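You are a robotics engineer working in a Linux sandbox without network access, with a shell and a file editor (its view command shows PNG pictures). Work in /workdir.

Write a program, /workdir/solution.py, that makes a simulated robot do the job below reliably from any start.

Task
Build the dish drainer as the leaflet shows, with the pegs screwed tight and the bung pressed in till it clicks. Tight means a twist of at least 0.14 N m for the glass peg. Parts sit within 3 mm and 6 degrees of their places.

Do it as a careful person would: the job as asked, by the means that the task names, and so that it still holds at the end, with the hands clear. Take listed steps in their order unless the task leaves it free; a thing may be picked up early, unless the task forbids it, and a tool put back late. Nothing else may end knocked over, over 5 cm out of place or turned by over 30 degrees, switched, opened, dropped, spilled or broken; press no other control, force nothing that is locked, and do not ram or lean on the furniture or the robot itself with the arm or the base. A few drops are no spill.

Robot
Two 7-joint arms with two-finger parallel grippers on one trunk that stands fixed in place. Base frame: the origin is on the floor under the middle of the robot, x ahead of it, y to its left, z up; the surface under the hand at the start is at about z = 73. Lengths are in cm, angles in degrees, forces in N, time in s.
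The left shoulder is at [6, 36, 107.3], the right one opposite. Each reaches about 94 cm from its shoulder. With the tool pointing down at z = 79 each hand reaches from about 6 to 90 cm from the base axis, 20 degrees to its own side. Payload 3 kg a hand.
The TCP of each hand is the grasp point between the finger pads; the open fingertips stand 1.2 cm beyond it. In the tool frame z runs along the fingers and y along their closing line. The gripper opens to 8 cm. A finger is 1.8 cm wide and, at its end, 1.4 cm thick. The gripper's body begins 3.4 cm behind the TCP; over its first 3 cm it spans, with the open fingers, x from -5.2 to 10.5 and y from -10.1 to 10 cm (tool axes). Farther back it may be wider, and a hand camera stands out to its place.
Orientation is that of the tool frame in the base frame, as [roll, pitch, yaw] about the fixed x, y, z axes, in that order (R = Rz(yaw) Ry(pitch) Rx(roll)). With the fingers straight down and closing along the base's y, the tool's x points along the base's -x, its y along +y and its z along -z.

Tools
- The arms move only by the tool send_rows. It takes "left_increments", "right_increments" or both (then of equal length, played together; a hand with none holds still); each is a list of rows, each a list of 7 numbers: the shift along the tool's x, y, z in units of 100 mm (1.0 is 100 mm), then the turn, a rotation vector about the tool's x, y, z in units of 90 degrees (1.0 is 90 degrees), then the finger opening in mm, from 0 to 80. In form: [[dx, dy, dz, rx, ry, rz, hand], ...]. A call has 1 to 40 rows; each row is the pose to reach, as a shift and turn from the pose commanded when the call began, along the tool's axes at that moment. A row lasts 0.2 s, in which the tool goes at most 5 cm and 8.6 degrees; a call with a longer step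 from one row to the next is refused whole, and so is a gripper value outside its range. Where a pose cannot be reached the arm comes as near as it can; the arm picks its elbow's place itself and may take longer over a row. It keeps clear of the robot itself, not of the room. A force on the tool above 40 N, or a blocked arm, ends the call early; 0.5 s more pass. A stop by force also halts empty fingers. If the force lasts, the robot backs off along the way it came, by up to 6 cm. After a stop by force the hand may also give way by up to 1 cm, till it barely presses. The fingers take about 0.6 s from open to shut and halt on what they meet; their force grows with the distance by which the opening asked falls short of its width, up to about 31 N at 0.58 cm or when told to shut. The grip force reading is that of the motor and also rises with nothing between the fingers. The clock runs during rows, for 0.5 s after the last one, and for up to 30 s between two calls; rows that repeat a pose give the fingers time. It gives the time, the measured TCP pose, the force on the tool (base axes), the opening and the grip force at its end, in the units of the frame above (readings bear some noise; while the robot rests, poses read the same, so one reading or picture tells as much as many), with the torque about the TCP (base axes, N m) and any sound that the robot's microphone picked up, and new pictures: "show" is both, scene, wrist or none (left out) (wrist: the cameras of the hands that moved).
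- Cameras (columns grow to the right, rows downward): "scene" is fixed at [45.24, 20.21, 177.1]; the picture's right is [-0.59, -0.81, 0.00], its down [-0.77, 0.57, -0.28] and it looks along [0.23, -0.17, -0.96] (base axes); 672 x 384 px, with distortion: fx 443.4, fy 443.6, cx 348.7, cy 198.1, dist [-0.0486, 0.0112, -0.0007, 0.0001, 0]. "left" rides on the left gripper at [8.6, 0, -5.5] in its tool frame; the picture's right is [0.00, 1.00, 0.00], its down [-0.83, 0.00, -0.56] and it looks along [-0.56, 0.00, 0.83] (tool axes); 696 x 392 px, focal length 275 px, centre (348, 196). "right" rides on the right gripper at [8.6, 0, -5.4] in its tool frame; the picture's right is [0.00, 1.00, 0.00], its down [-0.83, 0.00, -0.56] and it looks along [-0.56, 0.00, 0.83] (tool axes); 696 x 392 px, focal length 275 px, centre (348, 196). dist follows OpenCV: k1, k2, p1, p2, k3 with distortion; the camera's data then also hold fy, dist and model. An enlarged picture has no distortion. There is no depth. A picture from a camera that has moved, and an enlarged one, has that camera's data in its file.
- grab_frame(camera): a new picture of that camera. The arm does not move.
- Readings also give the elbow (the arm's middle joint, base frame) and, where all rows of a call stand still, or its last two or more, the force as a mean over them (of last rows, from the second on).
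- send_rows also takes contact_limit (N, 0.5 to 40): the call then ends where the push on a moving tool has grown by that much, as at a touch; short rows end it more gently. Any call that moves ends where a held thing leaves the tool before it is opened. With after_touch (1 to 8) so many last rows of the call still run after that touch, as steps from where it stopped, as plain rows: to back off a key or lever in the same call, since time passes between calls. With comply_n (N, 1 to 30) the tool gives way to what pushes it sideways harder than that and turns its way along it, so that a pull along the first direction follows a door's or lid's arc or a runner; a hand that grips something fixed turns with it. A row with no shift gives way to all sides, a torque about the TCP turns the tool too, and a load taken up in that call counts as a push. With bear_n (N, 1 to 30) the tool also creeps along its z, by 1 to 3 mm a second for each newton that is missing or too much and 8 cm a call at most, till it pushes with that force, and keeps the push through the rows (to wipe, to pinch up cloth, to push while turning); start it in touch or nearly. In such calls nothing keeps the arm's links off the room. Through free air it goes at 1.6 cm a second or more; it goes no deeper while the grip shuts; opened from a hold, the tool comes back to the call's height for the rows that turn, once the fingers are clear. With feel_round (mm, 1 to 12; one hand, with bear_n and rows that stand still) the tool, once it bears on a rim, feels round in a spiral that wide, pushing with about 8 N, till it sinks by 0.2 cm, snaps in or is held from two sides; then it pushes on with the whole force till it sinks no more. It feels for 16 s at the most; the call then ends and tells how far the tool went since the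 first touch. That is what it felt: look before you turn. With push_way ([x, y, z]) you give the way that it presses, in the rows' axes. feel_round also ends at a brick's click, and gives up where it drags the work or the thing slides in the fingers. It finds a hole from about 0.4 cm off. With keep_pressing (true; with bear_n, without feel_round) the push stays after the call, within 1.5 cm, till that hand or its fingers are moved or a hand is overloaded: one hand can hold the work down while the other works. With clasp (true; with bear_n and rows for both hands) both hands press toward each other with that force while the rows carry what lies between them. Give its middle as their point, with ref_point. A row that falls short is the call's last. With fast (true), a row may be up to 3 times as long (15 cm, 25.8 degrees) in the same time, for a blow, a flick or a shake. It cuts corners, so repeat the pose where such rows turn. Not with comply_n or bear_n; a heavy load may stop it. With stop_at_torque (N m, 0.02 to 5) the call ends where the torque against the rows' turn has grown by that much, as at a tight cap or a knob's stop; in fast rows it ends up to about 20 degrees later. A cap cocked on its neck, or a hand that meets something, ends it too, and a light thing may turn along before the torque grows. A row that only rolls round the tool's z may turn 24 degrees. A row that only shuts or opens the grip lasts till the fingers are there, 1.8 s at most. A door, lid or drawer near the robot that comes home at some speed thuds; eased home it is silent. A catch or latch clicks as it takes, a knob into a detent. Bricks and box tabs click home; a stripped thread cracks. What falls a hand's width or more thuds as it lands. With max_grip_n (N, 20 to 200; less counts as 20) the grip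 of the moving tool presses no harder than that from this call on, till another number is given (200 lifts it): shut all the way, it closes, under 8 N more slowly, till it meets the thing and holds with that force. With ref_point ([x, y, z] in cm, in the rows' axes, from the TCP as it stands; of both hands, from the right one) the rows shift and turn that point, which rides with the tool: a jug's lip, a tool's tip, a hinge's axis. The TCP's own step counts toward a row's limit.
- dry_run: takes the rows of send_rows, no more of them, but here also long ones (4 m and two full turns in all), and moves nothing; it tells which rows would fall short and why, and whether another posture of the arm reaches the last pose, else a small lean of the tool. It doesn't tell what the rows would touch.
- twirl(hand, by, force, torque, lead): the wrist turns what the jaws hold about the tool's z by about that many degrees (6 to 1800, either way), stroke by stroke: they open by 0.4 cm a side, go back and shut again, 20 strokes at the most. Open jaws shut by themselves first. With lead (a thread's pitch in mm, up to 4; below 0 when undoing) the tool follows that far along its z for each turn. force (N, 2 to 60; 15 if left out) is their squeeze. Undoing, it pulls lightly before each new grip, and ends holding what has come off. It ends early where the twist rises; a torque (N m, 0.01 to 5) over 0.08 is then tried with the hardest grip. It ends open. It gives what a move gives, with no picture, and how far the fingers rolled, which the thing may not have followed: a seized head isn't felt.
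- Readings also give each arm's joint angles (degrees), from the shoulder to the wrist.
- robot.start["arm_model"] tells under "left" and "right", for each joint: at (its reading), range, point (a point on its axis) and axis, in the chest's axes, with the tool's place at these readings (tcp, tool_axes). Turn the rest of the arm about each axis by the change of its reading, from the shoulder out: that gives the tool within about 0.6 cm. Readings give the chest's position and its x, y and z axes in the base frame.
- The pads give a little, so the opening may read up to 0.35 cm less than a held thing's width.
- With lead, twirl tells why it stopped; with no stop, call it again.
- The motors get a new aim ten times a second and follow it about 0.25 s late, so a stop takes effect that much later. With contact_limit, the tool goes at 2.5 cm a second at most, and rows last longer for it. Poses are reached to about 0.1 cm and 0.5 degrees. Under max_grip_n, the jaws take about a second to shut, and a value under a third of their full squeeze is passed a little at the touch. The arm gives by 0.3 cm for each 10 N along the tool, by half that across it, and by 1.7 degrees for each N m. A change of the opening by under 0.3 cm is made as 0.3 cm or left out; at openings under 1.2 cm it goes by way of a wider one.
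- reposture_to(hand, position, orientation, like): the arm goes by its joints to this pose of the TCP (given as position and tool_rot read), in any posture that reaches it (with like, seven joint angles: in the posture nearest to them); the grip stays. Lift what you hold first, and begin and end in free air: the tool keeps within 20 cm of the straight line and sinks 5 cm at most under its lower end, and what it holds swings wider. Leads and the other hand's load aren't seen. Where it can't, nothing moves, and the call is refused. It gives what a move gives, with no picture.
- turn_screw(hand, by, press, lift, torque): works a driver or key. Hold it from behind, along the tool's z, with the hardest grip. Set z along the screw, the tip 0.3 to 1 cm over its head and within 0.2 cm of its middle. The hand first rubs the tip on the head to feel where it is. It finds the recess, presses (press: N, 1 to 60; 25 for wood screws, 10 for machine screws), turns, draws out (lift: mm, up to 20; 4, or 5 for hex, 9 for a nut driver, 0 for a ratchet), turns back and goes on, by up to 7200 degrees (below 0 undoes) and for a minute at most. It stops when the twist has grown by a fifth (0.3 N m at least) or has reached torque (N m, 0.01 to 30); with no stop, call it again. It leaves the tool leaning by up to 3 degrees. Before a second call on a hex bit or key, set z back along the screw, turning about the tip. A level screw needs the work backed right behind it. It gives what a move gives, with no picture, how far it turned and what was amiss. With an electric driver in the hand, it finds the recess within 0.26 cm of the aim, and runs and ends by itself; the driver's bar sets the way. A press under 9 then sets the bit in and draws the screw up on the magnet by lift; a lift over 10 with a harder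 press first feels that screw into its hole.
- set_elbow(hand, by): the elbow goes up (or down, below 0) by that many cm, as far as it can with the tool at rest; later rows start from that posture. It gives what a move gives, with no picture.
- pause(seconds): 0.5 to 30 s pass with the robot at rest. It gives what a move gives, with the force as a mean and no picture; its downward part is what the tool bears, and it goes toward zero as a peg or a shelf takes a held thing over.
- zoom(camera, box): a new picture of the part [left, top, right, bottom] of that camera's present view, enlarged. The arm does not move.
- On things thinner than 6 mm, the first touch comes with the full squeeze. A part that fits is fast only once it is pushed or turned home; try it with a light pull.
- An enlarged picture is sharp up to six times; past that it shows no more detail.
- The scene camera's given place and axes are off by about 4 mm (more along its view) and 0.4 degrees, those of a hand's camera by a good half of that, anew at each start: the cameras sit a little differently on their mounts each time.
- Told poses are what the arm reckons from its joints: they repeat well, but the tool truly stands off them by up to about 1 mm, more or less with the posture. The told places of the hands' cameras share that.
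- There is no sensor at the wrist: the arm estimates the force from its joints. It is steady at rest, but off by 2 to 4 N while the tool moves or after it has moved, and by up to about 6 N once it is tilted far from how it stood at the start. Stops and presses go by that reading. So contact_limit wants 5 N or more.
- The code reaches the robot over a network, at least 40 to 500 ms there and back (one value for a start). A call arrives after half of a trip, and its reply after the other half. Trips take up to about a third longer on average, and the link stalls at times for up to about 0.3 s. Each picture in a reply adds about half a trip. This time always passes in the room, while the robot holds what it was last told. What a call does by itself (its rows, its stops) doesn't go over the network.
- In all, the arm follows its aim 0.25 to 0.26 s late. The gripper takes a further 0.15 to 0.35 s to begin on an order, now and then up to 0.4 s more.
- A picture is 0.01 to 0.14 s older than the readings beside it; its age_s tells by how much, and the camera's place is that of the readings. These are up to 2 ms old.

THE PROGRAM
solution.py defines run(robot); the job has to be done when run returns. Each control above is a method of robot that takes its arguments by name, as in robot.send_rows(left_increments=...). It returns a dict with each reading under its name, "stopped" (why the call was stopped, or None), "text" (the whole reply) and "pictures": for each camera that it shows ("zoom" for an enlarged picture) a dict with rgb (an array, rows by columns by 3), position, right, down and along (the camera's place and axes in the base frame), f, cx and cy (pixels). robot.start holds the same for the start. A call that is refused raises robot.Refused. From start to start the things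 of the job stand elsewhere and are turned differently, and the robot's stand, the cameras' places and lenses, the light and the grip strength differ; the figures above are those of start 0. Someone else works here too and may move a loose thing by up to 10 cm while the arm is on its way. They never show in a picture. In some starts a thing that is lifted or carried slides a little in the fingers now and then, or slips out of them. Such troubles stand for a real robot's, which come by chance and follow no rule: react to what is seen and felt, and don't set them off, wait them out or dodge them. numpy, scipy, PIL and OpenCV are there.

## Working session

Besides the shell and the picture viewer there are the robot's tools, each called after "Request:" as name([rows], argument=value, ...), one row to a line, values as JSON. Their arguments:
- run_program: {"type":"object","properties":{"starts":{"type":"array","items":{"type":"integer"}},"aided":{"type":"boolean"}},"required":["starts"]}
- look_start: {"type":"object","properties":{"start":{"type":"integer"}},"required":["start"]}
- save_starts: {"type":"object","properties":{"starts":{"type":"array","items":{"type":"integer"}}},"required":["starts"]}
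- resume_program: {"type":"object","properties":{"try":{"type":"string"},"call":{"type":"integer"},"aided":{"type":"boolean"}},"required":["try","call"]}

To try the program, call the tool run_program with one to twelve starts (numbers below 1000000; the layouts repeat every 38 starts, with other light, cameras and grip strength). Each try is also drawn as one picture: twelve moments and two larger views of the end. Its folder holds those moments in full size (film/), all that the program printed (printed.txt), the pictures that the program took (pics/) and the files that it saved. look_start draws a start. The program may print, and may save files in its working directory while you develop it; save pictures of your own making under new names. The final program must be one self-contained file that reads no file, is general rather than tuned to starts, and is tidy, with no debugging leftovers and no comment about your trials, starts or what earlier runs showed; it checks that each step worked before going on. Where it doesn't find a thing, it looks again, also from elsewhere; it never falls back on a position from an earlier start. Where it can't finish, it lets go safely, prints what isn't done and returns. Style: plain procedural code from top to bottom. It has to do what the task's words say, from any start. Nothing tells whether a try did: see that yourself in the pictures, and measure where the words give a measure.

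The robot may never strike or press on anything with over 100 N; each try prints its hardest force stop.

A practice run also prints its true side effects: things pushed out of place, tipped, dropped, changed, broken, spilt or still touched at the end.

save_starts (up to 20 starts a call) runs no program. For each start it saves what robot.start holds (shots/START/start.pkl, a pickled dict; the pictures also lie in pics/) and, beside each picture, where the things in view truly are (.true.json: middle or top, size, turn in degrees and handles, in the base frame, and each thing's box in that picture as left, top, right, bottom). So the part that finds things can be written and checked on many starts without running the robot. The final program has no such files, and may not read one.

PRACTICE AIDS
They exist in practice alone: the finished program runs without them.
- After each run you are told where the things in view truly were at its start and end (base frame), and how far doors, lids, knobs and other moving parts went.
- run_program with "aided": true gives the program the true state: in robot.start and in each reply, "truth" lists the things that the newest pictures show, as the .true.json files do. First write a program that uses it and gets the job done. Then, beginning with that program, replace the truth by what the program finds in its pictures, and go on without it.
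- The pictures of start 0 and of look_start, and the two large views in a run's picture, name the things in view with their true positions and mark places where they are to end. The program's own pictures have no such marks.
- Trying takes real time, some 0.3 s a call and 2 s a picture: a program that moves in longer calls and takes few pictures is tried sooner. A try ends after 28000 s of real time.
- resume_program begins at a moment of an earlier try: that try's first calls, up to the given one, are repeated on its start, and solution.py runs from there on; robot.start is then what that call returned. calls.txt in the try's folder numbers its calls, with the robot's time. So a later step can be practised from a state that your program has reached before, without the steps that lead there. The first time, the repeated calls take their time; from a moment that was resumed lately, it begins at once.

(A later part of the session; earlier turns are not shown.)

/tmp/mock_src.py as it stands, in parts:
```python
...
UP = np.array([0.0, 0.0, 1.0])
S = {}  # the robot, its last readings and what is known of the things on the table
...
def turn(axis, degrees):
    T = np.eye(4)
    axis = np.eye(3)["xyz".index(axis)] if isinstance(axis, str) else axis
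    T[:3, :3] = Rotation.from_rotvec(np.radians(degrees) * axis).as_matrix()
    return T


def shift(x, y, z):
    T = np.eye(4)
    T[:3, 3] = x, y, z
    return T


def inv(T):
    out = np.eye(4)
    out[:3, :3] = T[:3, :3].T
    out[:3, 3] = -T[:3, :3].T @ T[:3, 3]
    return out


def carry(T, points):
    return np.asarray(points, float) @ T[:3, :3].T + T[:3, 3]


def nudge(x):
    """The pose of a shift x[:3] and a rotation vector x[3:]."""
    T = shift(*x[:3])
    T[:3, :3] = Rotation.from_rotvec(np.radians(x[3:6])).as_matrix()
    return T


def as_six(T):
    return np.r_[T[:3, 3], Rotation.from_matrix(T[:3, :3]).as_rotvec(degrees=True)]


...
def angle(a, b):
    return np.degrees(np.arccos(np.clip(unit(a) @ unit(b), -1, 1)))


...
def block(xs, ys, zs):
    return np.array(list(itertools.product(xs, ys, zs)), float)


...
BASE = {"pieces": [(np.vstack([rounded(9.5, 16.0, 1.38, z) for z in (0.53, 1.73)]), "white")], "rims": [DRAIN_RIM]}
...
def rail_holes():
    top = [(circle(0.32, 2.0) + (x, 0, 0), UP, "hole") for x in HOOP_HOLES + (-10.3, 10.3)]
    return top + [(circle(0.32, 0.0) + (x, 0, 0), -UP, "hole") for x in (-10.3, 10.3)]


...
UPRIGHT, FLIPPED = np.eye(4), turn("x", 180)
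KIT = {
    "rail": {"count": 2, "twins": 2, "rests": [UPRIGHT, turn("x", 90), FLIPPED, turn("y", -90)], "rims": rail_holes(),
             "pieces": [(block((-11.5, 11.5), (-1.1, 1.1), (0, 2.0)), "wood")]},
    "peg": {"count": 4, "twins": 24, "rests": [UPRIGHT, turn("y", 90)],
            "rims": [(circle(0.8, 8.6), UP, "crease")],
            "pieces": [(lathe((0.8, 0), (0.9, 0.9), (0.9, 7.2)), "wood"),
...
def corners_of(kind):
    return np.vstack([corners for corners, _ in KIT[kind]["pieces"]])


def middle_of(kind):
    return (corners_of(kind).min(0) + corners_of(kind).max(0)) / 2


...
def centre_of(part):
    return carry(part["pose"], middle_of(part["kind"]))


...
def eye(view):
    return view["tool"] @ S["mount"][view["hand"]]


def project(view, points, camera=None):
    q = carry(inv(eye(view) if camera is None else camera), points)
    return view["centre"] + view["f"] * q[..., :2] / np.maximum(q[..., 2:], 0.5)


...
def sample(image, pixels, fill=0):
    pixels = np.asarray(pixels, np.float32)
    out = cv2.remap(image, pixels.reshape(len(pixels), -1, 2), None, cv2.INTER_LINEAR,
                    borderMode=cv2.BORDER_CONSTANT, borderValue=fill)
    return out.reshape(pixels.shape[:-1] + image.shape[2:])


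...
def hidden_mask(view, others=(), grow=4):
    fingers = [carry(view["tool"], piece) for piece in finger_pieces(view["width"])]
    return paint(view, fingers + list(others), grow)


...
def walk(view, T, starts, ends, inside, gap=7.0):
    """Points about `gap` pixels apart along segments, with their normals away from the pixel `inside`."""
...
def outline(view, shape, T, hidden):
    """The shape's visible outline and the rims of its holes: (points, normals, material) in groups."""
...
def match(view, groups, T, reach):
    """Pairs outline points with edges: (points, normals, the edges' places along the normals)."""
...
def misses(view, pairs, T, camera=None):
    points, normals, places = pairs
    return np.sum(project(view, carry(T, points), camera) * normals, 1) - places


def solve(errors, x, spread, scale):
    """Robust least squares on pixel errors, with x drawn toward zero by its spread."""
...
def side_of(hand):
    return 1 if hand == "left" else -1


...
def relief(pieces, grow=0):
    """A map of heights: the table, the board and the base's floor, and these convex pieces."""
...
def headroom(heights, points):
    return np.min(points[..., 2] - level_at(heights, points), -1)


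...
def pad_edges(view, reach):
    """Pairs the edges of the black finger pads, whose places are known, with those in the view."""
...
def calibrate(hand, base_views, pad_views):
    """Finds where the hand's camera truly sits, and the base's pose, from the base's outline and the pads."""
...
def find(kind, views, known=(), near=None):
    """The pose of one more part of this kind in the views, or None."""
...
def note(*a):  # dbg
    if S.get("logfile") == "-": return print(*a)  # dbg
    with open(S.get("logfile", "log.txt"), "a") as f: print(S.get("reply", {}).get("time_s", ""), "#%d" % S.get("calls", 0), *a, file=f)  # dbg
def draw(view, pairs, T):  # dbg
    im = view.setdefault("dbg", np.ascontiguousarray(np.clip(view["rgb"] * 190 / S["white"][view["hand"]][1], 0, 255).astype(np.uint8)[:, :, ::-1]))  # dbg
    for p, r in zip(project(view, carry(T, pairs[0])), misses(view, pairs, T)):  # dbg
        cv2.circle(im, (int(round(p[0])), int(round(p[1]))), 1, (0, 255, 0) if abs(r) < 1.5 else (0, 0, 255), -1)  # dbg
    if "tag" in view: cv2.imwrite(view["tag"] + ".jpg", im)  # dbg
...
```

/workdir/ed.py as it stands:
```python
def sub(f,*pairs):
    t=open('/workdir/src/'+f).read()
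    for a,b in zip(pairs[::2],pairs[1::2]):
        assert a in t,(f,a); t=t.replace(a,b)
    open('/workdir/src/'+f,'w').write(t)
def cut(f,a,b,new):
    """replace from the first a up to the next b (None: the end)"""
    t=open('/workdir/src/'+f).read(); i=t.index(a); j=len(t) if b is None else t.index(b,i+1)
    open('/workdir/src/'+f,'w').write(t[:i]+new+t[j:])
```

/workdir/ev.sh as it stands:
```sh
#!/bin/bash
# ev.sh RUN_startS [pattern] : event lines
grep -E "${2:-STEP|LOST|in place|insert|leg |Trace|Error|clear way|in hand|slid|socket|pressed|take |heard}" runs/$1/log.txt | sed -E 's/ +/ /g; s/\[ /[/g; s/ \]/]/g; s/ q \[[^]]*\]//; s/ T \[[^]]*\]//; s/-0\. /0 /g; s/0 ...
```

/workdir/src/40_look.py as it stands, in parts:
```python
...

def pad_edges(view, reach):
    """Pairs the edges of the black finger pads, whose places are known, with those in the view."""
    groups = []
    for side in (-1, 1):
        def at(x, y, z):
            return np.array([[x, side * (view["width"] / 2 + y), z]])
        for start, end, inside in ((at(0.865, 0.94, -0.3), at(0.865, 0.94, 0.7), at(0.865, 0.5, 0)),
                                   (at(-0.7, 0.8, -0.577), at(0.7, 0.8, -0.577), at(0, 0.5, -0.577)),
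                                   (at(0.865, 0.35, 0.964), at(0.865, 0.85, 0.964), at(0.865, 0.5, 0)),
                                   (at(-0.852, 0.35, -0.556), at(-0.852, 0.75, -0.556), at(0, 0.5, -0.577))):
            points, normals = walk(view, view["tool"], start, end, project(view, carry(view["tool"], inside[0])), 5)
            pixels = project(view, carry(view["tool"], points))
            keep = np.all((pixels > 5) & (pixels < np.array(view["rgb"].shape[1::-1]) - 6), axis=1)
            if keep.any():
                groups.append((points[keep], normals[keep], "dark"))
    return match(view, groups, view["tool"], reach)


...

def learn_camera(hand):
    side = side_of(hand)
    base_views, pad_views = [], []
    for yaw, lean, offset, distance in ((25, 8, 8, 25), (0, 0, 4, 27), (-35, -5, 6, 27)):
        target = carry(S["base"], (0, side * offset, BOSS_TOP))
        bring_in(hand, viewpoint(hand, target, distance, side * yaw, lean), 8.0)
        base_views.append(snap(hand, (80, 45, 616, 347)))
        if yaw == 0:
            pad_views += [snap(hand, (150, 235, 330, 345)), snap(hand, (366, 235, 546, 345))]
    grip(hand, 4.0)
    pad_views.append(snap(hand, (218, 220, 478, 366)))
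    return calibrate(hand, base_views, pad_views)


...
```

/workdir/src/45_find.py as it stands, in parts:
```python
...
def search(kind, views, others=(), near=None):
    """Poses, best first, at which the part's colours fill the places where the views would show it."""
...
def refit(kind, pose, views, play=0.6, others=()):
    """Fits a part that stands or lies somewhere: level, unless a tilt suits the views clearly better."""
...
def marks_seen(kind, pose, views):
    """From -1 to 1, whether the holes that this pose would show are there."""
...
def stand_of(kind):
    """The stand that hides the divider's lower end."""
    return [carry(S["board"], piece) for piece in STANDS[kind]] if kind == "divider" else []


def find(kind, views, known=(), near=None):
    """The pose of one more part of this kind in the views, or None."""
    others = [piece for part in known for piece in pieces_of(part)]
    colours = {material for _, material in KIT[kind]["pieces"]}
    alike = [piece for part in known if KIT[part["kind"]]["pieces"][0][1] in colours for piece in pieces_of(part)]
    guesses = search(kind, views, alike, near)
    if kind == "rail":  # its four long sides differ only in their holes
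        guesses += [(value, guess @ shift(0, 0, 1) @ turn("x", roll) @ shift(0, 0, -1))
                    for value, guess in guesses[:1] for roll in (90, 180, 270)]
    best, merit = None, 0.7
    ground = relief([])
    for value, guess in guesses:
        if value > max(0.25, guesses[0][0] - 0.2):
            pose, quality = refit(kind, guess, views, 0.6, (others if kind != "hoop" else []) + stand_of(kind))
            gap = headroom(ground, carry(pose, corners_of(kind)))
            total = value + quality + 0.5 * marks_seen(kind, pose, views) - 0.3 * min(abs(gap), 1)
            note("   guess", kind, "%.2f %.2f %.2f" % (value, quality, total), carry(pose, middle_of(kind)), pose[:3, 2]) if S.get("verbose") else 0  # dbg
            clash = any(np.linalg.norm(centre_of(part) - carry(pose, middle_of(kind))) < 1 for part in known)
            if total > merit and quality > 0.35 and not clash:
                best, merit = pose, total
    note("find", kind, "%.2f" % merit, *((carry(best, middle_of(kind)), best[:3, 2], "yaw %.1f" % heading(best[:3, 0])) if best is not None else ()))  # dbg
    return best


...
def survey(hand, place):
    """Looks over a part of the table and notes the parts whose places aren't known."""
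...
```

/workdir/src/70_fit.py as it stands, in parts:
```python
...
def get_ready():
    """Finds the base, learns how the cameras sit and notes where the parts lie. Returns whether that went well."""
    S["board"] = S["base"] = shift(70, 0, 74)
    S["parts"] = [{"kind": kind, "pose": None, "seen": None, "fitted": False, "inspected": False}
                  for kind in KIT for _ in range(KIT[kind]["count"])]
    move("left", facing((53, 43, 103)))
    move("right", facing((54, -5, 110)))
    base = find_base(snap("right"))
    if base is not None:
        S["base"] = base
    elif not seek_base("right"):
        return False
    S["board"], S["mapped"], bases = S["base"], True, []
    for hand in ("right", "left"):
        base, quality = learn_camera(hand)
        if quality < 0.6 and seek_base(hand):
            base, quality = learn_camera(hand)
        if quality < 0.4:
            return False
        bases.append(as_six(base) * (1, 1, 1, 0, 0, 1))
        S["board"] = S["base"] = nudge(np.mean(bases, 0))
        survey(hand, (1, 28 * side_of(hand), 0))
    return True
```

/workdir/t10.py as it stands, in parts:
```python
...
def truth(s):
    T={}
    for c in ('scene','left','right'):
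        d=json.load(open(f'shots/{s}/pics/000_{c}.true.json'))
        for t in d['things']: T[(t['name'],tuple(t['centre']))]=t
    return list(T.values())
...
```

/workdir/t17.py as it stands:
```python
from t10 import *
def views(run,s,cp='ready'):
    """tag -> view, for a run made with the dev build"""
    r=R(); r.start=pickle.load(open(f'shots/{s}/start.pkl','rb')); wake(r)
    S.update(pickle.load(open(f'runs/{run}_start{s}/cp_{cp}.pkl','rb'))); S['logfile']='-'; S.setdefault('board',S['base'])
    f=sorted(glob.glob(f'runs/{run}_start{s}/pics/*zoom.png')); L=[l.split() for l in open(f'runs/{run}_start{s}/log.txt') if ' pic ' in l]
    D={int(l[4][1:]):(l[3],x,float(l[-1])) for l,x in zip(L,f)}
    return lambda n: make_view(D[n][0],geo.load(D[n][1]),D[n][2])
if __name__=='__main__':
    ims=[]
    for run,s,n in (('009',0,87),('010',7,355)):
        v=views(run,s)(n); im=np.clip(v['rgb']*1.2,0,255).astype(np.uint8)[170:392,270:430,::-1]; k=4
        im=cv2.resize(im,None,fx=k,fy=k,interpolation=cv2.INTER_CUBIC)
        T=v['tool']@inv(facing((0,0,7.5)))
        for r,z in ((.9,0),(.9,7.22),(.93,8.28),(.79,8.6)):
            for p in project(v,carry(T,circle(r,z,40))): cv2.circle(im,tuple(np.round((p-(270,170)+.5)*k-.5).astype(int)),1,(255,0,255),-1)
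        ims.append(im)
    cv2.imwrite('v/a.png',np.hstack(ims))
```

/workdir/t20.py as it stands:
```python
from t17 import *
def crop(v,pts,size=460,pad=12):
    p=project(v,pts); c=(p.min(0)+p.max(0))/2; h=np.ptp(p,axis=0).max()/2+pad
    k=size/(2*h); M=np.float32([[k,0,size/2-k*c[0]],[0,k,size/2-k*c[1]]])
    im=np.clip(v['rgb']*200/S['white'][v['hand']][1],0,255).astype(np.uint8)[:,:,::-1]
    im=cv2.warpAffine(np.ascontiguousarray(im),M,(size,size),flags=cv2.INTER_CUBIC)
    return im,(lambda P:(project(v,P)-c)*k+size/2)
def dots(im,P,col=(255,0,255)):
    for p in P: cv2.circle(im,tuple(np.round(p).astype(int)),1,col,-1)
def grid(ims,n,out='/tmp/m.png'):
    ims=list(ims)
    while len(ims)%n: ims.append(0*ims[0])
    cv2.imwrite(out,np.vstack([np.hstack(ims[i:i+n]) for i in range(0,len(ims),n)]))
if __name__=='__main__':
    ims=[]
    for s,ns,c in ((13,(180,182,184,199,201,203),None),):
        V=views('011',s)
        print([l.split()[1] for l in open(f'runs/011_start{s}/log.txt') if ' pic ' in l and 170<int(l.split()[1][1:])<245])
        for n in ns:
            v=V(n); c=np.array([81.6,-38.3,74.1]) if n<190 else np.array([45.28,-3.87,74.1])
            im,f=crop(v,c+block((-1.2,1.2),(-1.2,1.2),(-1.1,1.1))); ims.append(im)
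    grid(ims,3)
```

```bash
cd /workdir; grep -hE "calibrated|find base" runs/014_start16/log.txt | cut -c1-200; echo; for f in runs/01[34]_start*/log.txt; do echo -n "$(echo $f | cut -d/ -f2) "; grep calibrated $f | sed -E 's/.*calibrated (.).* base \[([^]]*)\] (....).*/\1 \2 \3/; s/ +/ /g' | awk '{printf "%s z%s q%s | ", $1,$4,$8}'; echo; done; grep " find " runs/014_start1/log.txt | cut -c1-120 | head -8;  for s in 7 13; do echo; ./ev.sh 014_start$s "insert|in hand|slid|socket|RES|NOT|LOST|base q" | tail -22; done
```

```text
4.6 #3 find base q0.99 [65.85 -6.34 74.73  0.    0.   -0.39]
13.9 #14 calibrated right [ 0.24  0.48  0.37 -0.06 -0.2  -0.01] base [66.55 -6.25 74.6  -0.   -0.   -0.31] 0.7302904564315352
56.9 #31 calibrated left [-0.02  0.22  0.12  0.11  0.06 -0.  ] base [66.52 -6.5  74.44 -0.01 -0.    0.05] 0.8059914407988588
201.9 #109 find base q0.85 [66.54 -6.28 74.5  -0.    0.    0.2 ]

013_start0 r z74.03 q0.99 | l z73.9 q0.97 | 
013_start10 r z73.96 q0.98 | l z73.97 q0.98 | 
013_start12 r z73.98 q0.99 | l z73.95 q0.98 | 
013_start13 r z73.99 q0.99 | l z73.95 q0.98 | 
013_start15 r z73.98 q0.99 | l z74.01 q0.97 | 
013_start18 r z74.01 q0.99 | l z73.98 q0.98 | 
013_start2 r z73.94 q0.99 | l z73.88 q0.98 | 
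013_start3 r z73.96 q0.99 | l z73.94 q0.97 | 
013_start4 r z74.05 q0.99 | l z73.97 q0.97 | 
013_start5 r z74.05 q0.99 | l z74.08 q0.98 | 
013_start8 r z73.98 q0.99 | l z73.99 q0.98 | 
013_start9 r z74.02 q0.98 | l z73.99 q0.98 | 
014_start0 r z74.02 q0.99 | l z73.9 q0.98 | 
014_start1 r z73.97 q0.99 | l z73.97 q0.97 | 
014_start10 r z73.96 q0.98 | l z73.98 q0.97 | 
014_start11 r z73.99 q0.99 | l z73.95 q0.98 | 
014_start13 r z73.89 q0.83 | l z73.94 q0.98 | 
014_start16 r z74.6 q0.73 | l z74.44 q0.80 | 
014_start17 r z73.97 q0.99 | l z73.94 q0.98 | 
014_start3 r z73.97 q0.99 | l z73.95 q0.97 | 
014_start5 r z74.06 q0.99 | l z74.07 q0.98 | 
014_start6 r z74.36 q0.80 | l z74.06 q0.99 | 
014_start7 r z74.01 q0.99 | l z74. q0.97 | 
014_start9 r z74.01 q0.98 | l z73.98 q0.98 | 
4.4 #3 find base q0.99 [71.29 -1.74 73.81 -0.    0.   -0.03]
20.9 #19 find rail 1.50 [ 72.51 -22.78  74.98] [-0. -0. -1.] yaw -0.1
20.9 #19 find rail 1.90 [ 77.18 -28.35  74.96] [ 0. -0.  1.] yaw 178.2
20.9 #19 find peg 1.46 [ 72.55 -34.95  78.27] [-0.  0.  1.] yaw 76.4
20.9 #19 find peg 1.40 [ 66.78 -34.97  78.27] [-0.  0.  1.] yaw 68.1
20.9 #19 find peg 1.45 [ 60.98 -35.03  78.11] [-0.01 -0.    1.  ] yaw -130.3
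20.9 #19 find peg 1.45 [ 78.34 -34.92  78.27] [-0.  0.  1.] yaw 65.9
20.9 #19 find hoop 0.70

#138 insert pushed short 0.06 0
#142 RES 2 w 0.48 z 0.53 [1.7 0.2 -0.6] lean 0.41
#149 in hand hoop q0.95 [0.01 0.01 -0.04 0.06 -1.15 -0.14]
#149 base q0.98 [0.01 -0.01 0 0 0 -0.09] [0.1 0.12 0.02 0 0 0.19]
#149 socket q0.74 [0.01 -0.01 0 0 0 0.06]
#152 insert hoop short 0.17 of 1.4
#153 insert pushed short 0.13 0
#156 RES 0 w 0.46 z 0.13 [1.1 -1.2 1.5] lean 0.20
#163 in hand hoop q0.96 [0.01 0.01 -0.02 0.2 -1.05 -0.06]
#163 base q0.87 [-0.02 0.03 -0.01 0 0 0.04] [0.08 0.15 0.01 0 0 0.23]
#163 socket q0.73 [0.03 -0.02 0 0 0 0.02]
#166 insert hoop short 0.17 of 1.4
#167 insert pushed short 0.10 0
#171 RES 1 w 0.46 z 0.21 [0.9 -0.9 -0.8] lean 0.48
#178 in hand hoop q0.96 [-0.03 0.01 -0.05 0.46 -1.07 -0.08]
#178 base q0.89 [0.02 0 0 0 0 0.01] [0.1 0.16 0.01 0 0 0.24]
#178 socket q0.72 [0 -0.04 0 0 0 0.03]
#181 insert hoop short 0.07 of 1.4
#182 insert pushed short -0.01 0
#185 RES 4 w 0.48 z -0.01 [1.1 -0.5 0.8] lean 0.47
#191 LOST hoop None
#191 NOT IN

#170 insert pushed short 0.02 0
#173 RES 4 w 0.49 z 0.02 [-0.4 -2. 0.3] lean 0.22
#180 in hand hoop q0.92 [0.03 0 -0.03 -0.18 -0.51 0.05]
#180 base q0.88 [0 0 -0.02 0 0 0.02] [-0.11 0.3 0.04 0 0 -0.2]
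#180 socket q0.79 [-0.06 0.02 0 0 0 0.03]
#182 insert hoop short 0.09 of 1.4
#183 insert pushed short 0.09 0
#187 RES 2 w 0.46 z 0.52 [0.2 -1. -1.2] lean 0.17
#194 in hand hoop q0.93 [0 -0.01 -0.03 0.03 -0.52 0.04]
#194 base q0.92 [-0.02 -0.02 0 0 0 -0.02] [-0.13 0.28 0.03 0 0 -0.22]
#194 socket q0.80 [-0.05 -0.01 0 0 0 0.06]
#196 insert hoop short 0.06 of 1.4
#197 insert pushed short 0.07 0
#201 RES 3 w 0.49 z 0.06 [-2.1 -2. 6.2] lean 0.56
#208 in hand hoop q0.91 [0.02 -0.01 -0.03 0.19 -0.49 0.03]
#208 base q0.88 [0.03 0.03 0.02 0 0 -0.04] [-0.1 0.31 0.05 0 0 -0.26]
#208 socket q0.76 [-0.06 0 0 0 0 0.1]
#210 insert hoop short -0.02 of 1.4
#211 insert pushed short -0.04 0
#214 RES 0 w 0.49 z -0.04 [0.2 -1.5 1.6] lean -3.16
#229 LOST hoop None
#229 NOT IN
```

```bash
cd /workdir; cat > t35.py <<'EOF'
from t20 import *
V=views('014',1); L=[l.split() for l in open('runs/014_start1/log.txt')]; pics=[]
for l in L:
    if len(l)>2 and l[2]=='pic': pics.append(int(l[1][1:]))
    if 'find' in l and 'rail' in l: break
vs=[V(n) for n in pics[-3:]]; S['verbose']=1
t=carry(S['board'],(1,-28,0))
T=find('rail',vs,[],(t[0],t[1],30))
P=S['parts'][0]['pose']; P=P@shift(0,0,1)@FLIPPED@shift(0,0,-1); ims=[]
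for v in vs:
    im,f=crop(v,carry(P,corners_of('rail')),440,6); dots(im,f(carry(P,np.vstack([r[0][::8] for r in rail_holes()[:7]])))); ims.append(im)
grid(ims,3)
EOF
python3 t35.py
```

```text
   guess rail 0.66 0.20 0.80 [ 74.65 -25.88  75.07] [-0.27 -0.96  0.  ]
   guess rail 0.66 0.24 0.81 [ 76.1  -25.68  75.07] [0.29 0.96 0.  ]
   guess rail 0.65 0.23 0.78 [ 76.1  -25.69  75.07] [-0.29 -0.96  0.  ]
   guess rail 0.63 0.21 0.62 [ 76.05 -25.6   74.97] [0. 0. 1.]
   guess rail 0.62 0.25 0.68 [ 73.65 -25.56  74.97] [-0.  0.  1.]
   guess rail 0.62 0.21 0.61 [ 73.65 -25.73  74.97] [ 0. -0.  1.]
   guess rail 0.61 0.80 1.51 [ 72.51 -22.78  74.97] [-0.  0. -1.]
   guess rail 0.59 0.26 0.82 [ 75.58 -25.64  74.97] [-0.  0. -1.]
   guess rail 0.56 0.89 1.56 [ 77.2  -28.35  74.96] [-0.  0. -1.]
   guess rail 0.66 0.27 0.95 [ 73.74 -25.69  74.97] [-0. -0. -1.]
   guess rail 0.66 0.23 0.81 [ 74.24 -25.68  75.07] [ 0.27  0.96 -0.  ]
   guess rail 0.66 0.24 0.74 [ 73.94 -25.83  74.97] [0. 0. 1.]
find rail 1.56 [ 77.2  -28.35  74.96] [-0.  0. -1.] yaw 178.2
```

View /tmp/m.png

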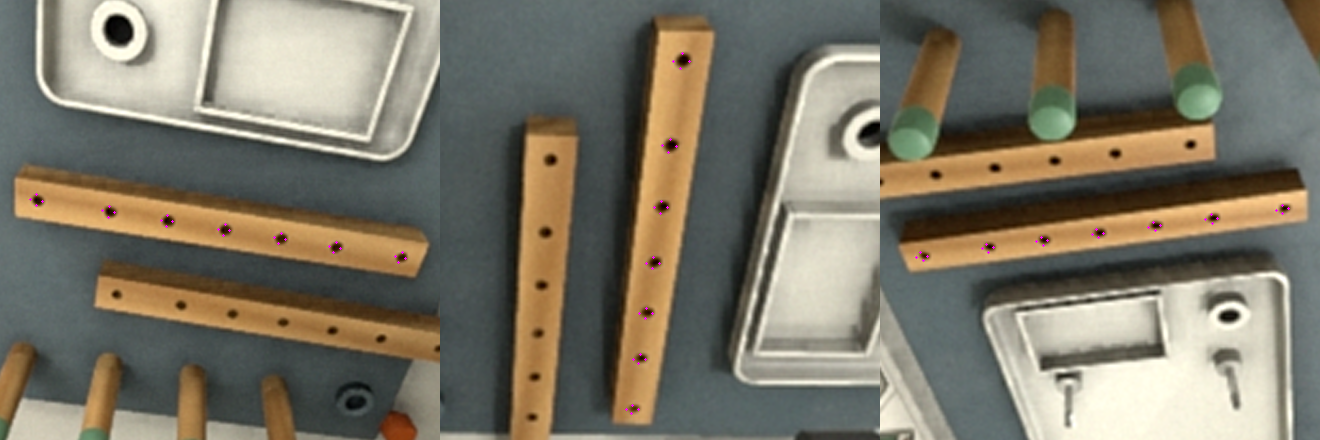

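```bash
cd /workdir; cat > t37.py <<'EOF'
from t20 import *
def cal_views(run,s):
    V=views(run,s); L=[l.split() for l in open(f'runs/{run}_start{s}/log.txt')]; pics=[]; out={}
    for l in L:
        if len(l)>2 and l[2]=='pic': pics.append(int(l[1][1:]))
        if len(l)>2 and l[2]=='find' and l[3]=='base' and 'base' not in out: out['base']=nudge(np.array(' '.join(l[5:]).strip('[] ').split(),float))
        if len(l)>2 and l[2]=='calibrated' and l[3] not in out:
            v=[V(n) for n in pics[-6:]]; out[l[3]]=([v[0],v[1],v[4]],[v[2],v[3],v[5]])
    return out
if __name__=='__main__':
    c=cal_views('014',16); ims=[]
    for hand in ('right','left'):
        S['board']=S['base']=c['base'] if hand=='right' else S['base']
        b,q=calibrate(hand,*c[hand])
        for v in c[hand][0]: draw(v,match(v,outline(v,BASE,b,hidden_mask(v)),b,4),b); ims.append(v['dbg'])
        for v in c[hand][1]: draw(v,pad_edges(v,4),v['tool']); ims.append(v['dbg'])
    grid([cv2.resize(i,(580,327),interpolation=cv2.INTER_AREA) for i in ims],3)
EOF
python3 t37.py
```

```text
calibrated right [ 0.22  0.47  0.35 -0.06 -0.2   0.03] base [66.53 -6.27 74.62 -0.   -0.   -0.35] 0.7316735822959889
calibrated left [-0.02  0.22  0.12  0.11  0.06  0.01] base [66.51 -6.5  74.44 -0.01 -0.    0.03] 0.8045649072753209
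```

View /tmp/m.png

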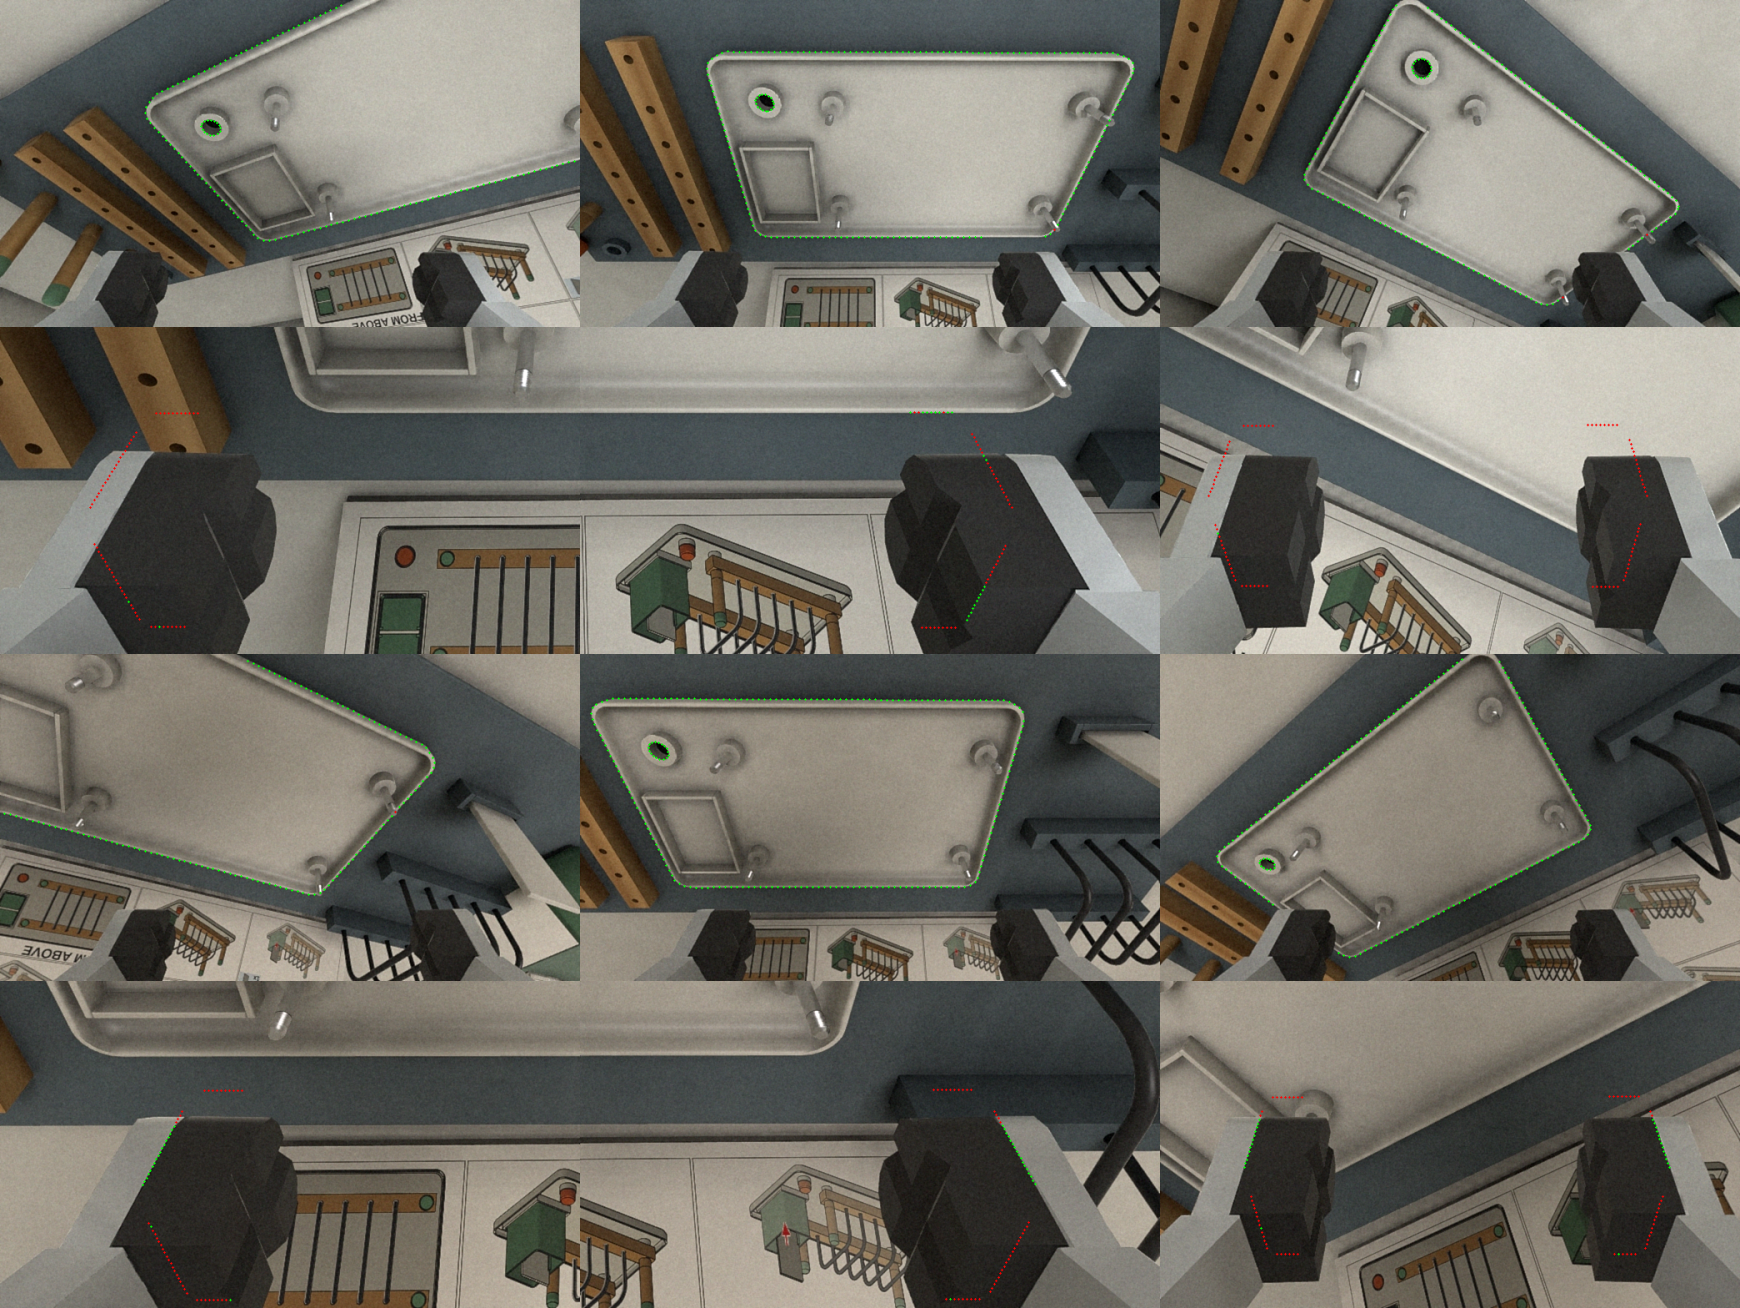

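```bash
cd /workdir; cat > /tmp/p.py <<'EOF'
from ed import *
cut('40_look.py','def pad_edges(','def learn_camera(','''def pad_edges(view):
    """The edges of the black finger pads, whose places are known: (points, normals, material) in groups."""
    groups = []
    for side in (-1, 1):
        def at(x, y, z):
            return np.array([[x, side * (view["width"] / 2 + y), z]])
        for start, end, inside in ((at(0.865, 0.94, -0.3), at(0.865, 0.94, 0.7), at(0.865, 0.5, 0)),
                                   (at(-0.7, 0.8, -0.577), at(0.7, 0.8, -0.577), at(0, 0.5, -0.577)),
                                   (at(0.865, 0.35, 0.964), at(0.865, 0.85, 0.964), at(0.865, 0.5, 0)),
                                   (at(-0.852, 0.35, -0.556), at(-0.852, 0.75, -0.556), at(0, 0.5, -0.577))):
            points, normals = walk(view, view["tool"], start, end, project(view, carry(view["tool"], inside[0])), 5)
            pixels = project(view, carry(view["tool"], points))
            keep = np.all((pixels > 5) & (pixels < np.array(view["rgb"].shape[1::-1]) - 6), axis=1)
            if keep.any():
                groups.append((points[keep], normals[keep], "dark"))
    return groups


def rough_shift(hand, pad_views):
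    """The shift of the camera from its told place at which the pads' edges are darker inside than outside."""
    S["mount"][hand] = S["told_mount"][hand]
    shifts = block(*[np.arange(-0.9, 0.91, 0.06)] * 3)
    score = -2 * np.sum(shifts ** 2, 1)
    for view in pad_views:
        level = np.log(cv2.GaussianBlur(view["rgb"].sum(2), (0, 0), 2) + 9)
        for points, normals, _ in pad_edges(view):
            pixels = project(view, carry(inv(S["mount"][hand]), points[::3]) - shifts[:, None], np.eye(4))
            inner, outer = (sample(level, pixels + way * normals[::3], np.nan) for way in (-6, 6))
            score += np.nansum(np.clip((outer - inner) / 0.3, -0.5, 1), 1)
    return shifts[np.argmax(score)]


def calibrate(hand, base_views, pad_views):
    """Finds where the hand's camera truly sits, and the base's pose, from the base's outline and the pads."""
    told, guess = S["told_mount"][hand], S["base"]
    spread = np.r_[[0.5] * 3, [0.4] * 3, 1, 1, 1, 0.03, 0.03, 2, [0.04] * 6 * len(base_views)]
    x = np.r_[rough_shift(hand, pad_views), np.zeros(len(spread) - 3)]

    def base_in(k, x):
        wobble = base_views[k]["tool"] @ nudge(x[12 + 6 * k:18 + 6 * k]) @ inv(base_views[k]["tool"])
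        return wobble @ guess @ nudge(x[6:12])

    def errors(x):
        mount = told @ nudge(x[:6])
        return np.concatenate(
            [misses(v, p, base_in(k, x), v["tool"] @ mount) for k, (v, p) in enumerate(zip(base_views, on_base))]
            + [0.5 * misses(v, p, v["tool"], v["tool"] @ mount) for v, p in zip(pad_views, on_pads)])

    for reach in (20, 16, 10, 6, 4, 4, 3, 3):
        S["mount"][hand] = told @ nudge(x[:6])
        on_base = [match(v, outline(v, BASE, base_in(k, x), hidden_mask(v)), base_in(k, x), reach)
                   for k, v in enumerate(base_views)]
        on_pads = [match(v, pad_edges(v), v["tool"], min(reach + 1, 10)) for v in pad_views]
        x = solve(errors, x, spread, 0.4 * reach)
    S["mount"][hand] = told @ nudge(x[:6])
    note("calibrated", hand, x[:6], "base", as_six(guess @ nudge(x[6:12])), np.mean(np.abs(errors(x)) < 1))  # dbg
    return guess @ nudge(x[6:12]), np.mean(np.abs(errors(x)) < 1)


''')
sub('80_run.py','quality < 0.6 and seek_base','quality < 0.9 and seek_base','if quality < 0.4:','if quality < 0.6:')
EOF
python3 /tmp/p.py; cat > t38.py <<'EOF'
from t37 import *
import glob
for f in sorted(glob.glob('runs/01[134]_start*')):
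    run,s=f[5:8],int(f.split('start')[1])
    try: c=cal_views(run,s)
    except Exception as e: print(f,e); continue
    S['logfile']='/dev/null'; o=[]; t0=time.time()
    for hand in ('right','left'):
        old=as_six(inv(S['told_mount'][hand])@S['mount'][hand])
        S['board']=S['base']=c['base'] if hand=='right' else b
        r=rough_shift(hand,c[hand][1])
        b,q=calibrate(hand,*c[hand]); new=as_six(inv(S['told_mount'][hand])@S['mount'][hand])
        o.append('%s rough-new %.2f old-new %.2f z%.2f q%.2f'%(new[:3],np.abs(r-new[:3]).max(),np.abs(old-new)[:3].max(),b[2,3],q))
    print(run,s,*o,'%.1fs'%(time.time()-t0))
EOF
python3 t38.py
```

```text
011 0 [-0.29 -0.17  0.08] rough-new 0.07 old-new 0.00 z74.03 q0.99 [-0.03  0.23  0.2 ] rough-new 0.04 old-new 0.00 z73.91 q0.98 3.6s
011 12 [-0.22  0.4   0.09] rough-new 0.08 old-new 0.00 z73.99 q0.99 [-0.06  0.04  0.2 ] rough-new 0.04 old-new 0.00 z73.95 q0.98 2.7s
011 13 [ 0.03  0.12 -0.36] rough-new 0.06 old-new 0.25 z73.98 q1.00 [ 0.09 -0.03 -0.29] rough-new 0.09 old-new 0.00 z73.95 q0.99 2.5s
011 5 [ 0.28 -0.11 -0.15] rough-new 0.03 old-new 0.00 z74.05 q0.99 [-0.23  0.08 -0.15] rough-new 0.08 old-new 0.00 z74.08 q0.98 2.9s
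013 0 [-0.29 -0.16  0.08] rough-new 0.08 old-new 0.00 z74.03 q0.99 [-0.03  0.23  0.2 ] rough-new 0.04 old-new 0.00 z73.90 q0.98 2.4s
013 10 [-0.4   0.    0.04] rough-new 0.06 old-new 0.00 z73.96 q0.99 [0.24 0.19 0.26] rough-new 0.07 old-new 0.00 z73.97 q0.98 2.2s
013 12 [-0.22  0.4   0.09] rough-new 0.08 old-new 0.00 z73.99 q0.99 [-0.06  0.03  0.2 ] rough-new 0.03 old-new 0.00 z73.95 q0.98 2.4s
013 13 [ 0.03  0.11 -0.36] rough-new 0.06 old-new 0.00 z73.99 q0.99 [ 0.1  -0.03 -0.29] rough-new 0.09 old-new 0.00 z73.95 q0.98 2.2s
013 15 [-0.19 -0.03  0.12] rough-new 0.06 old-new 0.00 z73.98 q1.00 [ 0.13  0.03 -0.44] rough-new 0.05 old-new 0.00 z74.01 q0.98 2.8s
013 18 [ 0.19 -0.23 -0.33] rough-new 0.07 old-new 0.00 z74.01 q0.99 [-0.1   0.1  -0.03] rough-new 0.10 old-new 0.00 z73.98 q0.98 2.7s
013 2 [ 0.09 -0.13  0.03] rough-new 0.05 old-new 0.00 z73.94 q1.00 [ 0.01  0.24 -0.43] rough-new 0.07 old-new 0.00 z73.88 q0.99 2.7s
013 3 [-0.06  0.21 -0.05] rough-new 0.06 old-new 0.00 z73.96 q0.99 [-0.28  0.22  0.41] rough-new 0.04 old-new 0.00 z73.94 q0.98 1.7s
013 4 [-0.11 -0.   -0.54] rough-new 0.07 old-new 0.00 z74.05 q0.99 [-0.05 -0.13  0.13] rough-new 0.07 old-new 0.00 z73.97 q0.98 1.9s
013 5 [ 0.27 -0.1  -0.15] rough-new 0.03 old-new 0.00 z74.05 q0.99 [-0.23  0.08 -0.15] rough-new 0.08 old-new 0.00 z74.08 q0.98 1.8s
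013 8 [ 0.03 -0.09 -0.07] rough-new 0.03 old-new 0.00 z73.98 q0.99 [0.11 0.03 0.07] rough-new 0.09 old-new 0.00 z73.99 q0.98 2.8s
013 9 [-0.09  0.23 -0.05] rough-new 0.07 old-new 0.00 z74.02 q0.99 [ 0.19 -0.18 -0.53] rough-new 0.06 old-new 0.00 z73.99 q0.98 2.7s
014 0 [-0.29 -0.17  0.08] rough-new 0.07 old-new 0.00 z74.02 q0.99 [-0.03  0.22  0.2 ] rough-new 0.08 old-new 0.00 z73.90 q0.99 2.9s
014 1 [ 0.24  0.27 -0.15] rough-new 0.09 old-new 0.00 z73.97 q0.99 [-0.16 -0.1  -0.05] rough-new 0.04 old-new 0.00 z73.97 q0.98 2.6s
014 10 [-0.4   0.01  0.03] rough-new 0.07 old-new 0.00 z73.96 q0.99 [0.25 0.19 0.26] rough-new 0.07 old-new 0.00 z73.98 q0.98 2.6s
014 11 [-0.01 -0.23 -0.25] rough-new 0.07 old-new 0.00 z73.99 q0.99 [-0.12 -0.05  0.02] rough-new 0.08 old-new 0.00 z73.95 q0.98 2.5s
014 13 [ 0.03  0.11 -0.36] rough-new 0.06 old-new 0.07 z73.97 q1.00 [ 0.1  -0.03 -0.29] rough-new 0.09 old-new 0.00 z73.94 q0.99 2.9s
014 16 [-0.12  0.15  0.84] rough-new 0.03 old-new 0.46 z74.03 q0.99 [-0.04 -0.    0.46] rough-new 0.04 old-new 0.34 z74.04 q0.99 1.8s
014 17 [ 0.03 -0.11  0.14] rough-new 0.05 old-new 0.00 z73.96 q1.00 [0.06 0.11 0.14] rough-new 0.06 old-new 0.00 z73.94 q0.98 2.3s
014 3 [-0.05  0.21 -0.05] rough-new 0.05 old-new 0.00 z73.97 q0.99 [-0.29  0.22  0.41] rough-new 0.04 old-new 0.00 z73.95 q0.98 1.8s
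014 5 [ 0.28 -0.1  -0.15] rough-new 0.04 old-new 0.00 z74.06 q0.99 [-0.23  0.08 -0.15] rough-new 0.08 old-new 0.00 z74.07 q0.98 2.6s
014 6 [ 0.14 -0.28  0.21] rough-new 0.04 old-new 0.36 z73.92 q0.99 [-0.09  0.04  0.26] rough-new 0.04 old-new 0.00 z74.05 q0.99 2.2s
014 7 [-0.08  0.06 -0.14] rough-new 0.06 old-new 0.00 z74.01 q0.99 [-0.04  0.02 -0.16] rough-new 0.08 old-new 0.00 z74.00 q0.98 2.5s
014 9 [-0.09  0.23 -0.05] rough-new 0.07 old-new 0.00 z74.01 q0.99 [ 0.19 -0.18 -0.53] rough-new 0.06 old-new 0.00 z73.98 q0.98 2.2sTraceback (most recent call last):
  File "/tmp/p.py", line 62, in <module>
    sub('80_run.py','quality < 0.6 and seek_base','quality < 0.9 and seek_base','if quality < 0.4:','if quality < 0.6:')
    ~~~^^^^^^^^^^^^^^^^^^^^^^^^^^^^^^^^^^^^^^^^^^^^^^^^^^^^^^^^^^^^^^^^^^^^^^^^^^^^^^^^^^^^^^^^^^^^^^^^^^^^^^^^^^^^^^^^^
  File "/workdir/ed.py", line 4, in sub
    assert a in t,(f,a); t=t.replace(a,b)
           ^^^^^^
AssertionError: ('80_run.py', 'quality < 0.6 and seek_base')
```

```bash
cd /workdir; cat > /tmp/p.py <<'EOF'
from ed import *
sub('70_fit.py','quality < 0.6 and seek_base','quality < 0.9 and seek_base','if quality < 0.4:','if quality < 0.6:')
sub('40_look.py','shifts = block(*[np.arange(-0.9, 0.91, 0.06)] * 3)','shifts = block(*[np.linspace(-most, most, 31) for most in (0.9, 0.9, 1.5)])')
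sub('45_find.py','''    if kind == "rail":  # its four long sides differ only in their holes
        guesses += [(value, guess @ shift(0, 0, 1) @ turn("x", roll) @ shift(0, 0, -1))
                    for value, guess in guesses[:1] for roll in (90, 180, 270)]
''','')
cut('45_find.py','    guesses = search(kind, views, alike, near)','    note("find", kind','''    ground, judged = relief([]), [(0.7, 0, None)]

    def judge(value, guess):
        pose, quality = refit(kind, guess, views, 0.6, (others if kind != "hoop" else []) + stand_of(kind))
        gap = headroom(ground, carry(pose, corners_of(kind)))
        total = value + quality + 0.5 * marks_seen(kind, pose, views) - 0.3 * min(abs(gap), 1)
        note("   guess", kind, "%.2f %.2f %.2f" % (value, quality, total), carry(pose, middle_of(kind)), pose[:3, 2]) if S.get("verbose") else 0  # dbg
        if quality > 0.35 and all(np.linalg.norm(centre_of(p) - carry(pose, middle_of(kind))) > 1 for p in known):
            judged.append((total, value, pose))

    guesses = search(kind, views, alike, near)
    for value, guess in guesses:
        if value > max(0.25, guesses[0][0] - 0.2):
            judge(value, guess)
    merit, value, best = max(judged, key=lambda entry: entry[0])
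    if kind == "rail" and best is not None:  # its four long sides differ only in their holes
        for roll in (90, 180, 270):
            judge(value, best @ shift(0, 0, 1) @ turn("x", roll) @ shift(0, 0, -1))
        merit, value, best = max(judged, key=lambda entry: entry[0])
''')
EOF
python3 /tmp/p.py; cat > t36.py <<'EOF'
"""survey regression on saved views: t36.py KINDS RUN_startS..."""
from t37 import *
def survey_views(run,s):
    c=cal_views(run,s); S['logfile']='/dev/null'; V=views(run,s); S['logfile']='/dev/null'; bs=[]
    S['board']=S['base']=c['base']
    for hand in ('right','left'):
        b,q=calibrate(hand,*c[hand]); bs.append(as_six(b)); S['board']=S['base']=nudge(np.mean(bs,0)*(1,1,1,0,0,1))
    L=[l.split() for l in open(f'runs/{run}_start{s}/log.txt')]; out={}; hand=None
    for l in L:
        if len(l)<3: continue
        if l[2]=='calibrated': hand=l[3]; out[hand]=[]
        if l[2]=='find' and l[3]!='base': hand=None
        if l[2]=='pic' and hand: out[hand].append(V(int(l[1][1:])))
    return out
if __name__=='__main__':
  kinds=sys.argv[1].split(',') if sys.argv[1]!='all' else list(KIT)
  for f in sys.argv[2:]:
    run,s=f[:3],int(f.split('start')[1]); W=survey_views(run,s); tr=truth(s); out=[]; t0=time.time()
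    S['parts']=[{"kind": kind, "pose": None, "seen": None, "fitted": False, "inspected": False} for kind in kinds for _ in range(KIT[kind]["count"])]; S['held']={}
    for hand in ('right','left'):
        look_around=lambda *a:W[hand]; survey.__globals__['look_around']=look_around
        survey(hand,(1,28*side_of(hand),0))
    for p in S['parts']:
        kind=p['kind']
        if p['pose'] is None: out.append(kind+' MISSING'); continue
        c=centre_of(p); t=min((t for t in tr if kind in t['name']),key=lambda t:np.linalg.norm(c-t['centre']),default=None)
        if t is None: continue
        e=c-t['centre']; tl=angle(UP,p['pose'][:3,2])
        if np.abs(e).max()>.3 or abs(tl-t['tilt'])>5: out.append(kind+' %s t%.0f/%d'%(e,tl,t['tilt']))
    print(f,'%.0fs'%(time.time()-t0),'; '.join(out),flush=True)
EOF
ALL=$(ls -d runs/01[34]_start* | cut -d/ -f2); (python3 t36.py rail $(echo "$ALL" | grep ^013) > /tmp/a.txt 2>&1 &  python3 t36.py rail $(echo "$ALL" | grep ^014) > /tmp/b.txt 2>&1; wait); cat /tmp/a.txt /tmp/b.txt
```

```text
013_start0 9s 
013_start10 6s 
013_start12 9s 
013_start13 10s rail [-0.12  0.08  0.17] t5/0
013_start15 11s 
013_start18 11s 
013_start2 9s 
013_start3 9s 
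013_start4 8s 
013_start5 7s 
013_start8 9s rail [-0.    0.17 -0.01] t6/0
013_start9 10s 
014_start0 11s 
014_start1 8s 
014_start10 9s 
014_start11 10s 
014_start13 12s 
014_start16 10s 
014_start17 10s 
014_start3 9s 
014_start5 9s 
014_start6 7s 
014_start7 10s 
014_start9 8s 
```

```bash
cd /workdir; cat > t39.py <<'EOF'
from t36 import *
G=survey.__globals__
def specks2(kind, count=70):
    chance = np.random.default_rng(0)
    pieces = KIT[kind]["pieces"]
    sizes = np.array([np.linalg.norm(np.ptp(corners, axis=0)) for corners, _ in pieces])
    groups = {}
    for (corners, material), size in zip(pieces, sizes):
        n = int(round(count * size / sizes.sum()))
        a, b = corners[chance.integers(len(corners), size=(2, n))]
        points = a + chance.beta(0.4, 0.4, (n, 1)) * (b - a)
        if kind=='rail': points[::3,0]=np.linspace(-9,9,len(points[::3])); points[1::3,0]=np.linspace(-10,10,len(points[1::3]))
        points += (corners.mean(0) - points) * np.minimum(0.2 / np.ptp(corners, axis=0), 0.5)
        groups.setdefault(material, []).append(points - middle_of(kind))
    return [(np.vstack(points), material) for material, points in groups.items()]
old=G['specks']
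for f in sys.argv[1:]:
    run,s=f[:3],int(f.split('start')[1]); W=survey_views(run,s); tr=[t for t in truth(s) if 'rail' in t['name']]; t=carry(S['board'],(1,-28,0)); o=[]
    for sp in (old,specks2):
        G['specks']=sp; g=search('rail',W['right'],[],(t[0],t[1],30))
        ok=[min(np.linalg.norm(carry(T,middle_of('rail'))-x['centre']) for x in tr)<.8 for v,T in g]
        o.append('true %.2f (%d) false %.2f'%(max([v for (v,T),k in zip(g,ok) if k],default=0),sum(ok),max([v for (v,T),k in zip(g,ok) if not k],default=0)))
    print(f,' | '.join(o),flush=True)
EOF
(python3 t39.py 014_start{0,1,3,7,10,13} > /tmp/a.txt 2>&1 & python3 t39.py 014_start{16,17,9} 013_start{8,2,4} > /tmp/b.txt 2>&1; wait); cat /tmp/a.txt /tmp/b.txt
```

```text
014_start0 true 0.67 (6) false 0.67 | true 0.82 (9) false -0.15
014_start1 true 0.61 (2) false 0.67 | true 0.79 (9) false -0.16
014_start3 true 0.69 (9) false 0.25 | true 0.82 (9) false 0.07
014_start7 true 0.71 (5) false 0.64 | true 0.83 (7) false 0.77
014_start10 true 0.70 (6) false 0.67 | true 0.81 (9) false -0.10
014_start13 true 0.61 (2) false 0.66 | true 0.76 (8) false 0.63
014_start16 true 0.64 (8) false 0.53 | true 0.78 (8) false 0.61
014_start17 true 0.63 (8) false 0.59 | true 0.77 (9) false 0.09
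014_start9 true 0.64 (8) false 0.55 | true 0.76 (9) false 0.12
013_start8 true 0.66 (9) false 0.26 | true 0.82 (7) false 0.74
013_start2 true 0.69 (8) false 0.66 | true 0.82 (9) false 0.14
013_start4 true 0.66 (8) false 0.57 | true 0.79 (8) false 0.62
```

```bash
cd /workdir; cat > /tmp/p.py <<'EOF'
from ed import *
sub('45_find.py','''        points += (corners.mean(0) - points)''','''        if kind == "rail":  # or a pose that bridges two rails would seem as good
            points[n // 3:, 0] = np.linspace(-10, 10, n - n // 3)
        points += (corners.mean(0) - points)''')
EOF
python3 /tmp/p.py; ALL=$(ls -d runs/01[34]_start* | cut -d/ -f2); (python3 t36.py all 014_start{0,1,3,5,6,7,9,10} > /tmp/a.txt 2>&1 &  python3 t36.py all 014_start{11,13,16,17} 013_start{2,4,8,15} > /tmp/b.txt 2>&1; wait); cat /tmp/a.txt /tmp/b.txt
```

```text
014_start0 41s 
014_start1 47s bung [-0.12 -0.11 -0.13] t0/8
014_start3 39s 
014_start5 43s peg [ 0.23 -0.04 -0.31] t0/0; bung [ 0.38 -0.09 -0.28] t0/9
014_start6 32s peg [ 0.01 -0.05 -0.32] t0/0; peg [ 0.09 -0.06 -0.33] t0/0; peg [ 0.09 -0.05 -0.31] t0/0; peg [ 0.05 -0.06 -0.32] t0/0; bung [ 0.43 -0.14 -0.  ] t176/90
014_start7 34s 
014_start9 36s 
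014_start10 31s peg [ 0.01 -0.13 -0.31] t0/0; hoop MISSING
014_start11 38s 
014_start13 42s 
014_start16 38s 
014_start17 39s 
013_start2 28s peg [ 0.02  0.04 -0.32] t0/0; peg [ 0.03  0.06 -0.31] t0/0; peg [ 0.07  0.04 -0.3 ] t1/0
013_start4 30s hoop MISSING
013_start8 29s rail [-0.01  0.17 -0.01] t6/0
013_start15 36s 
```

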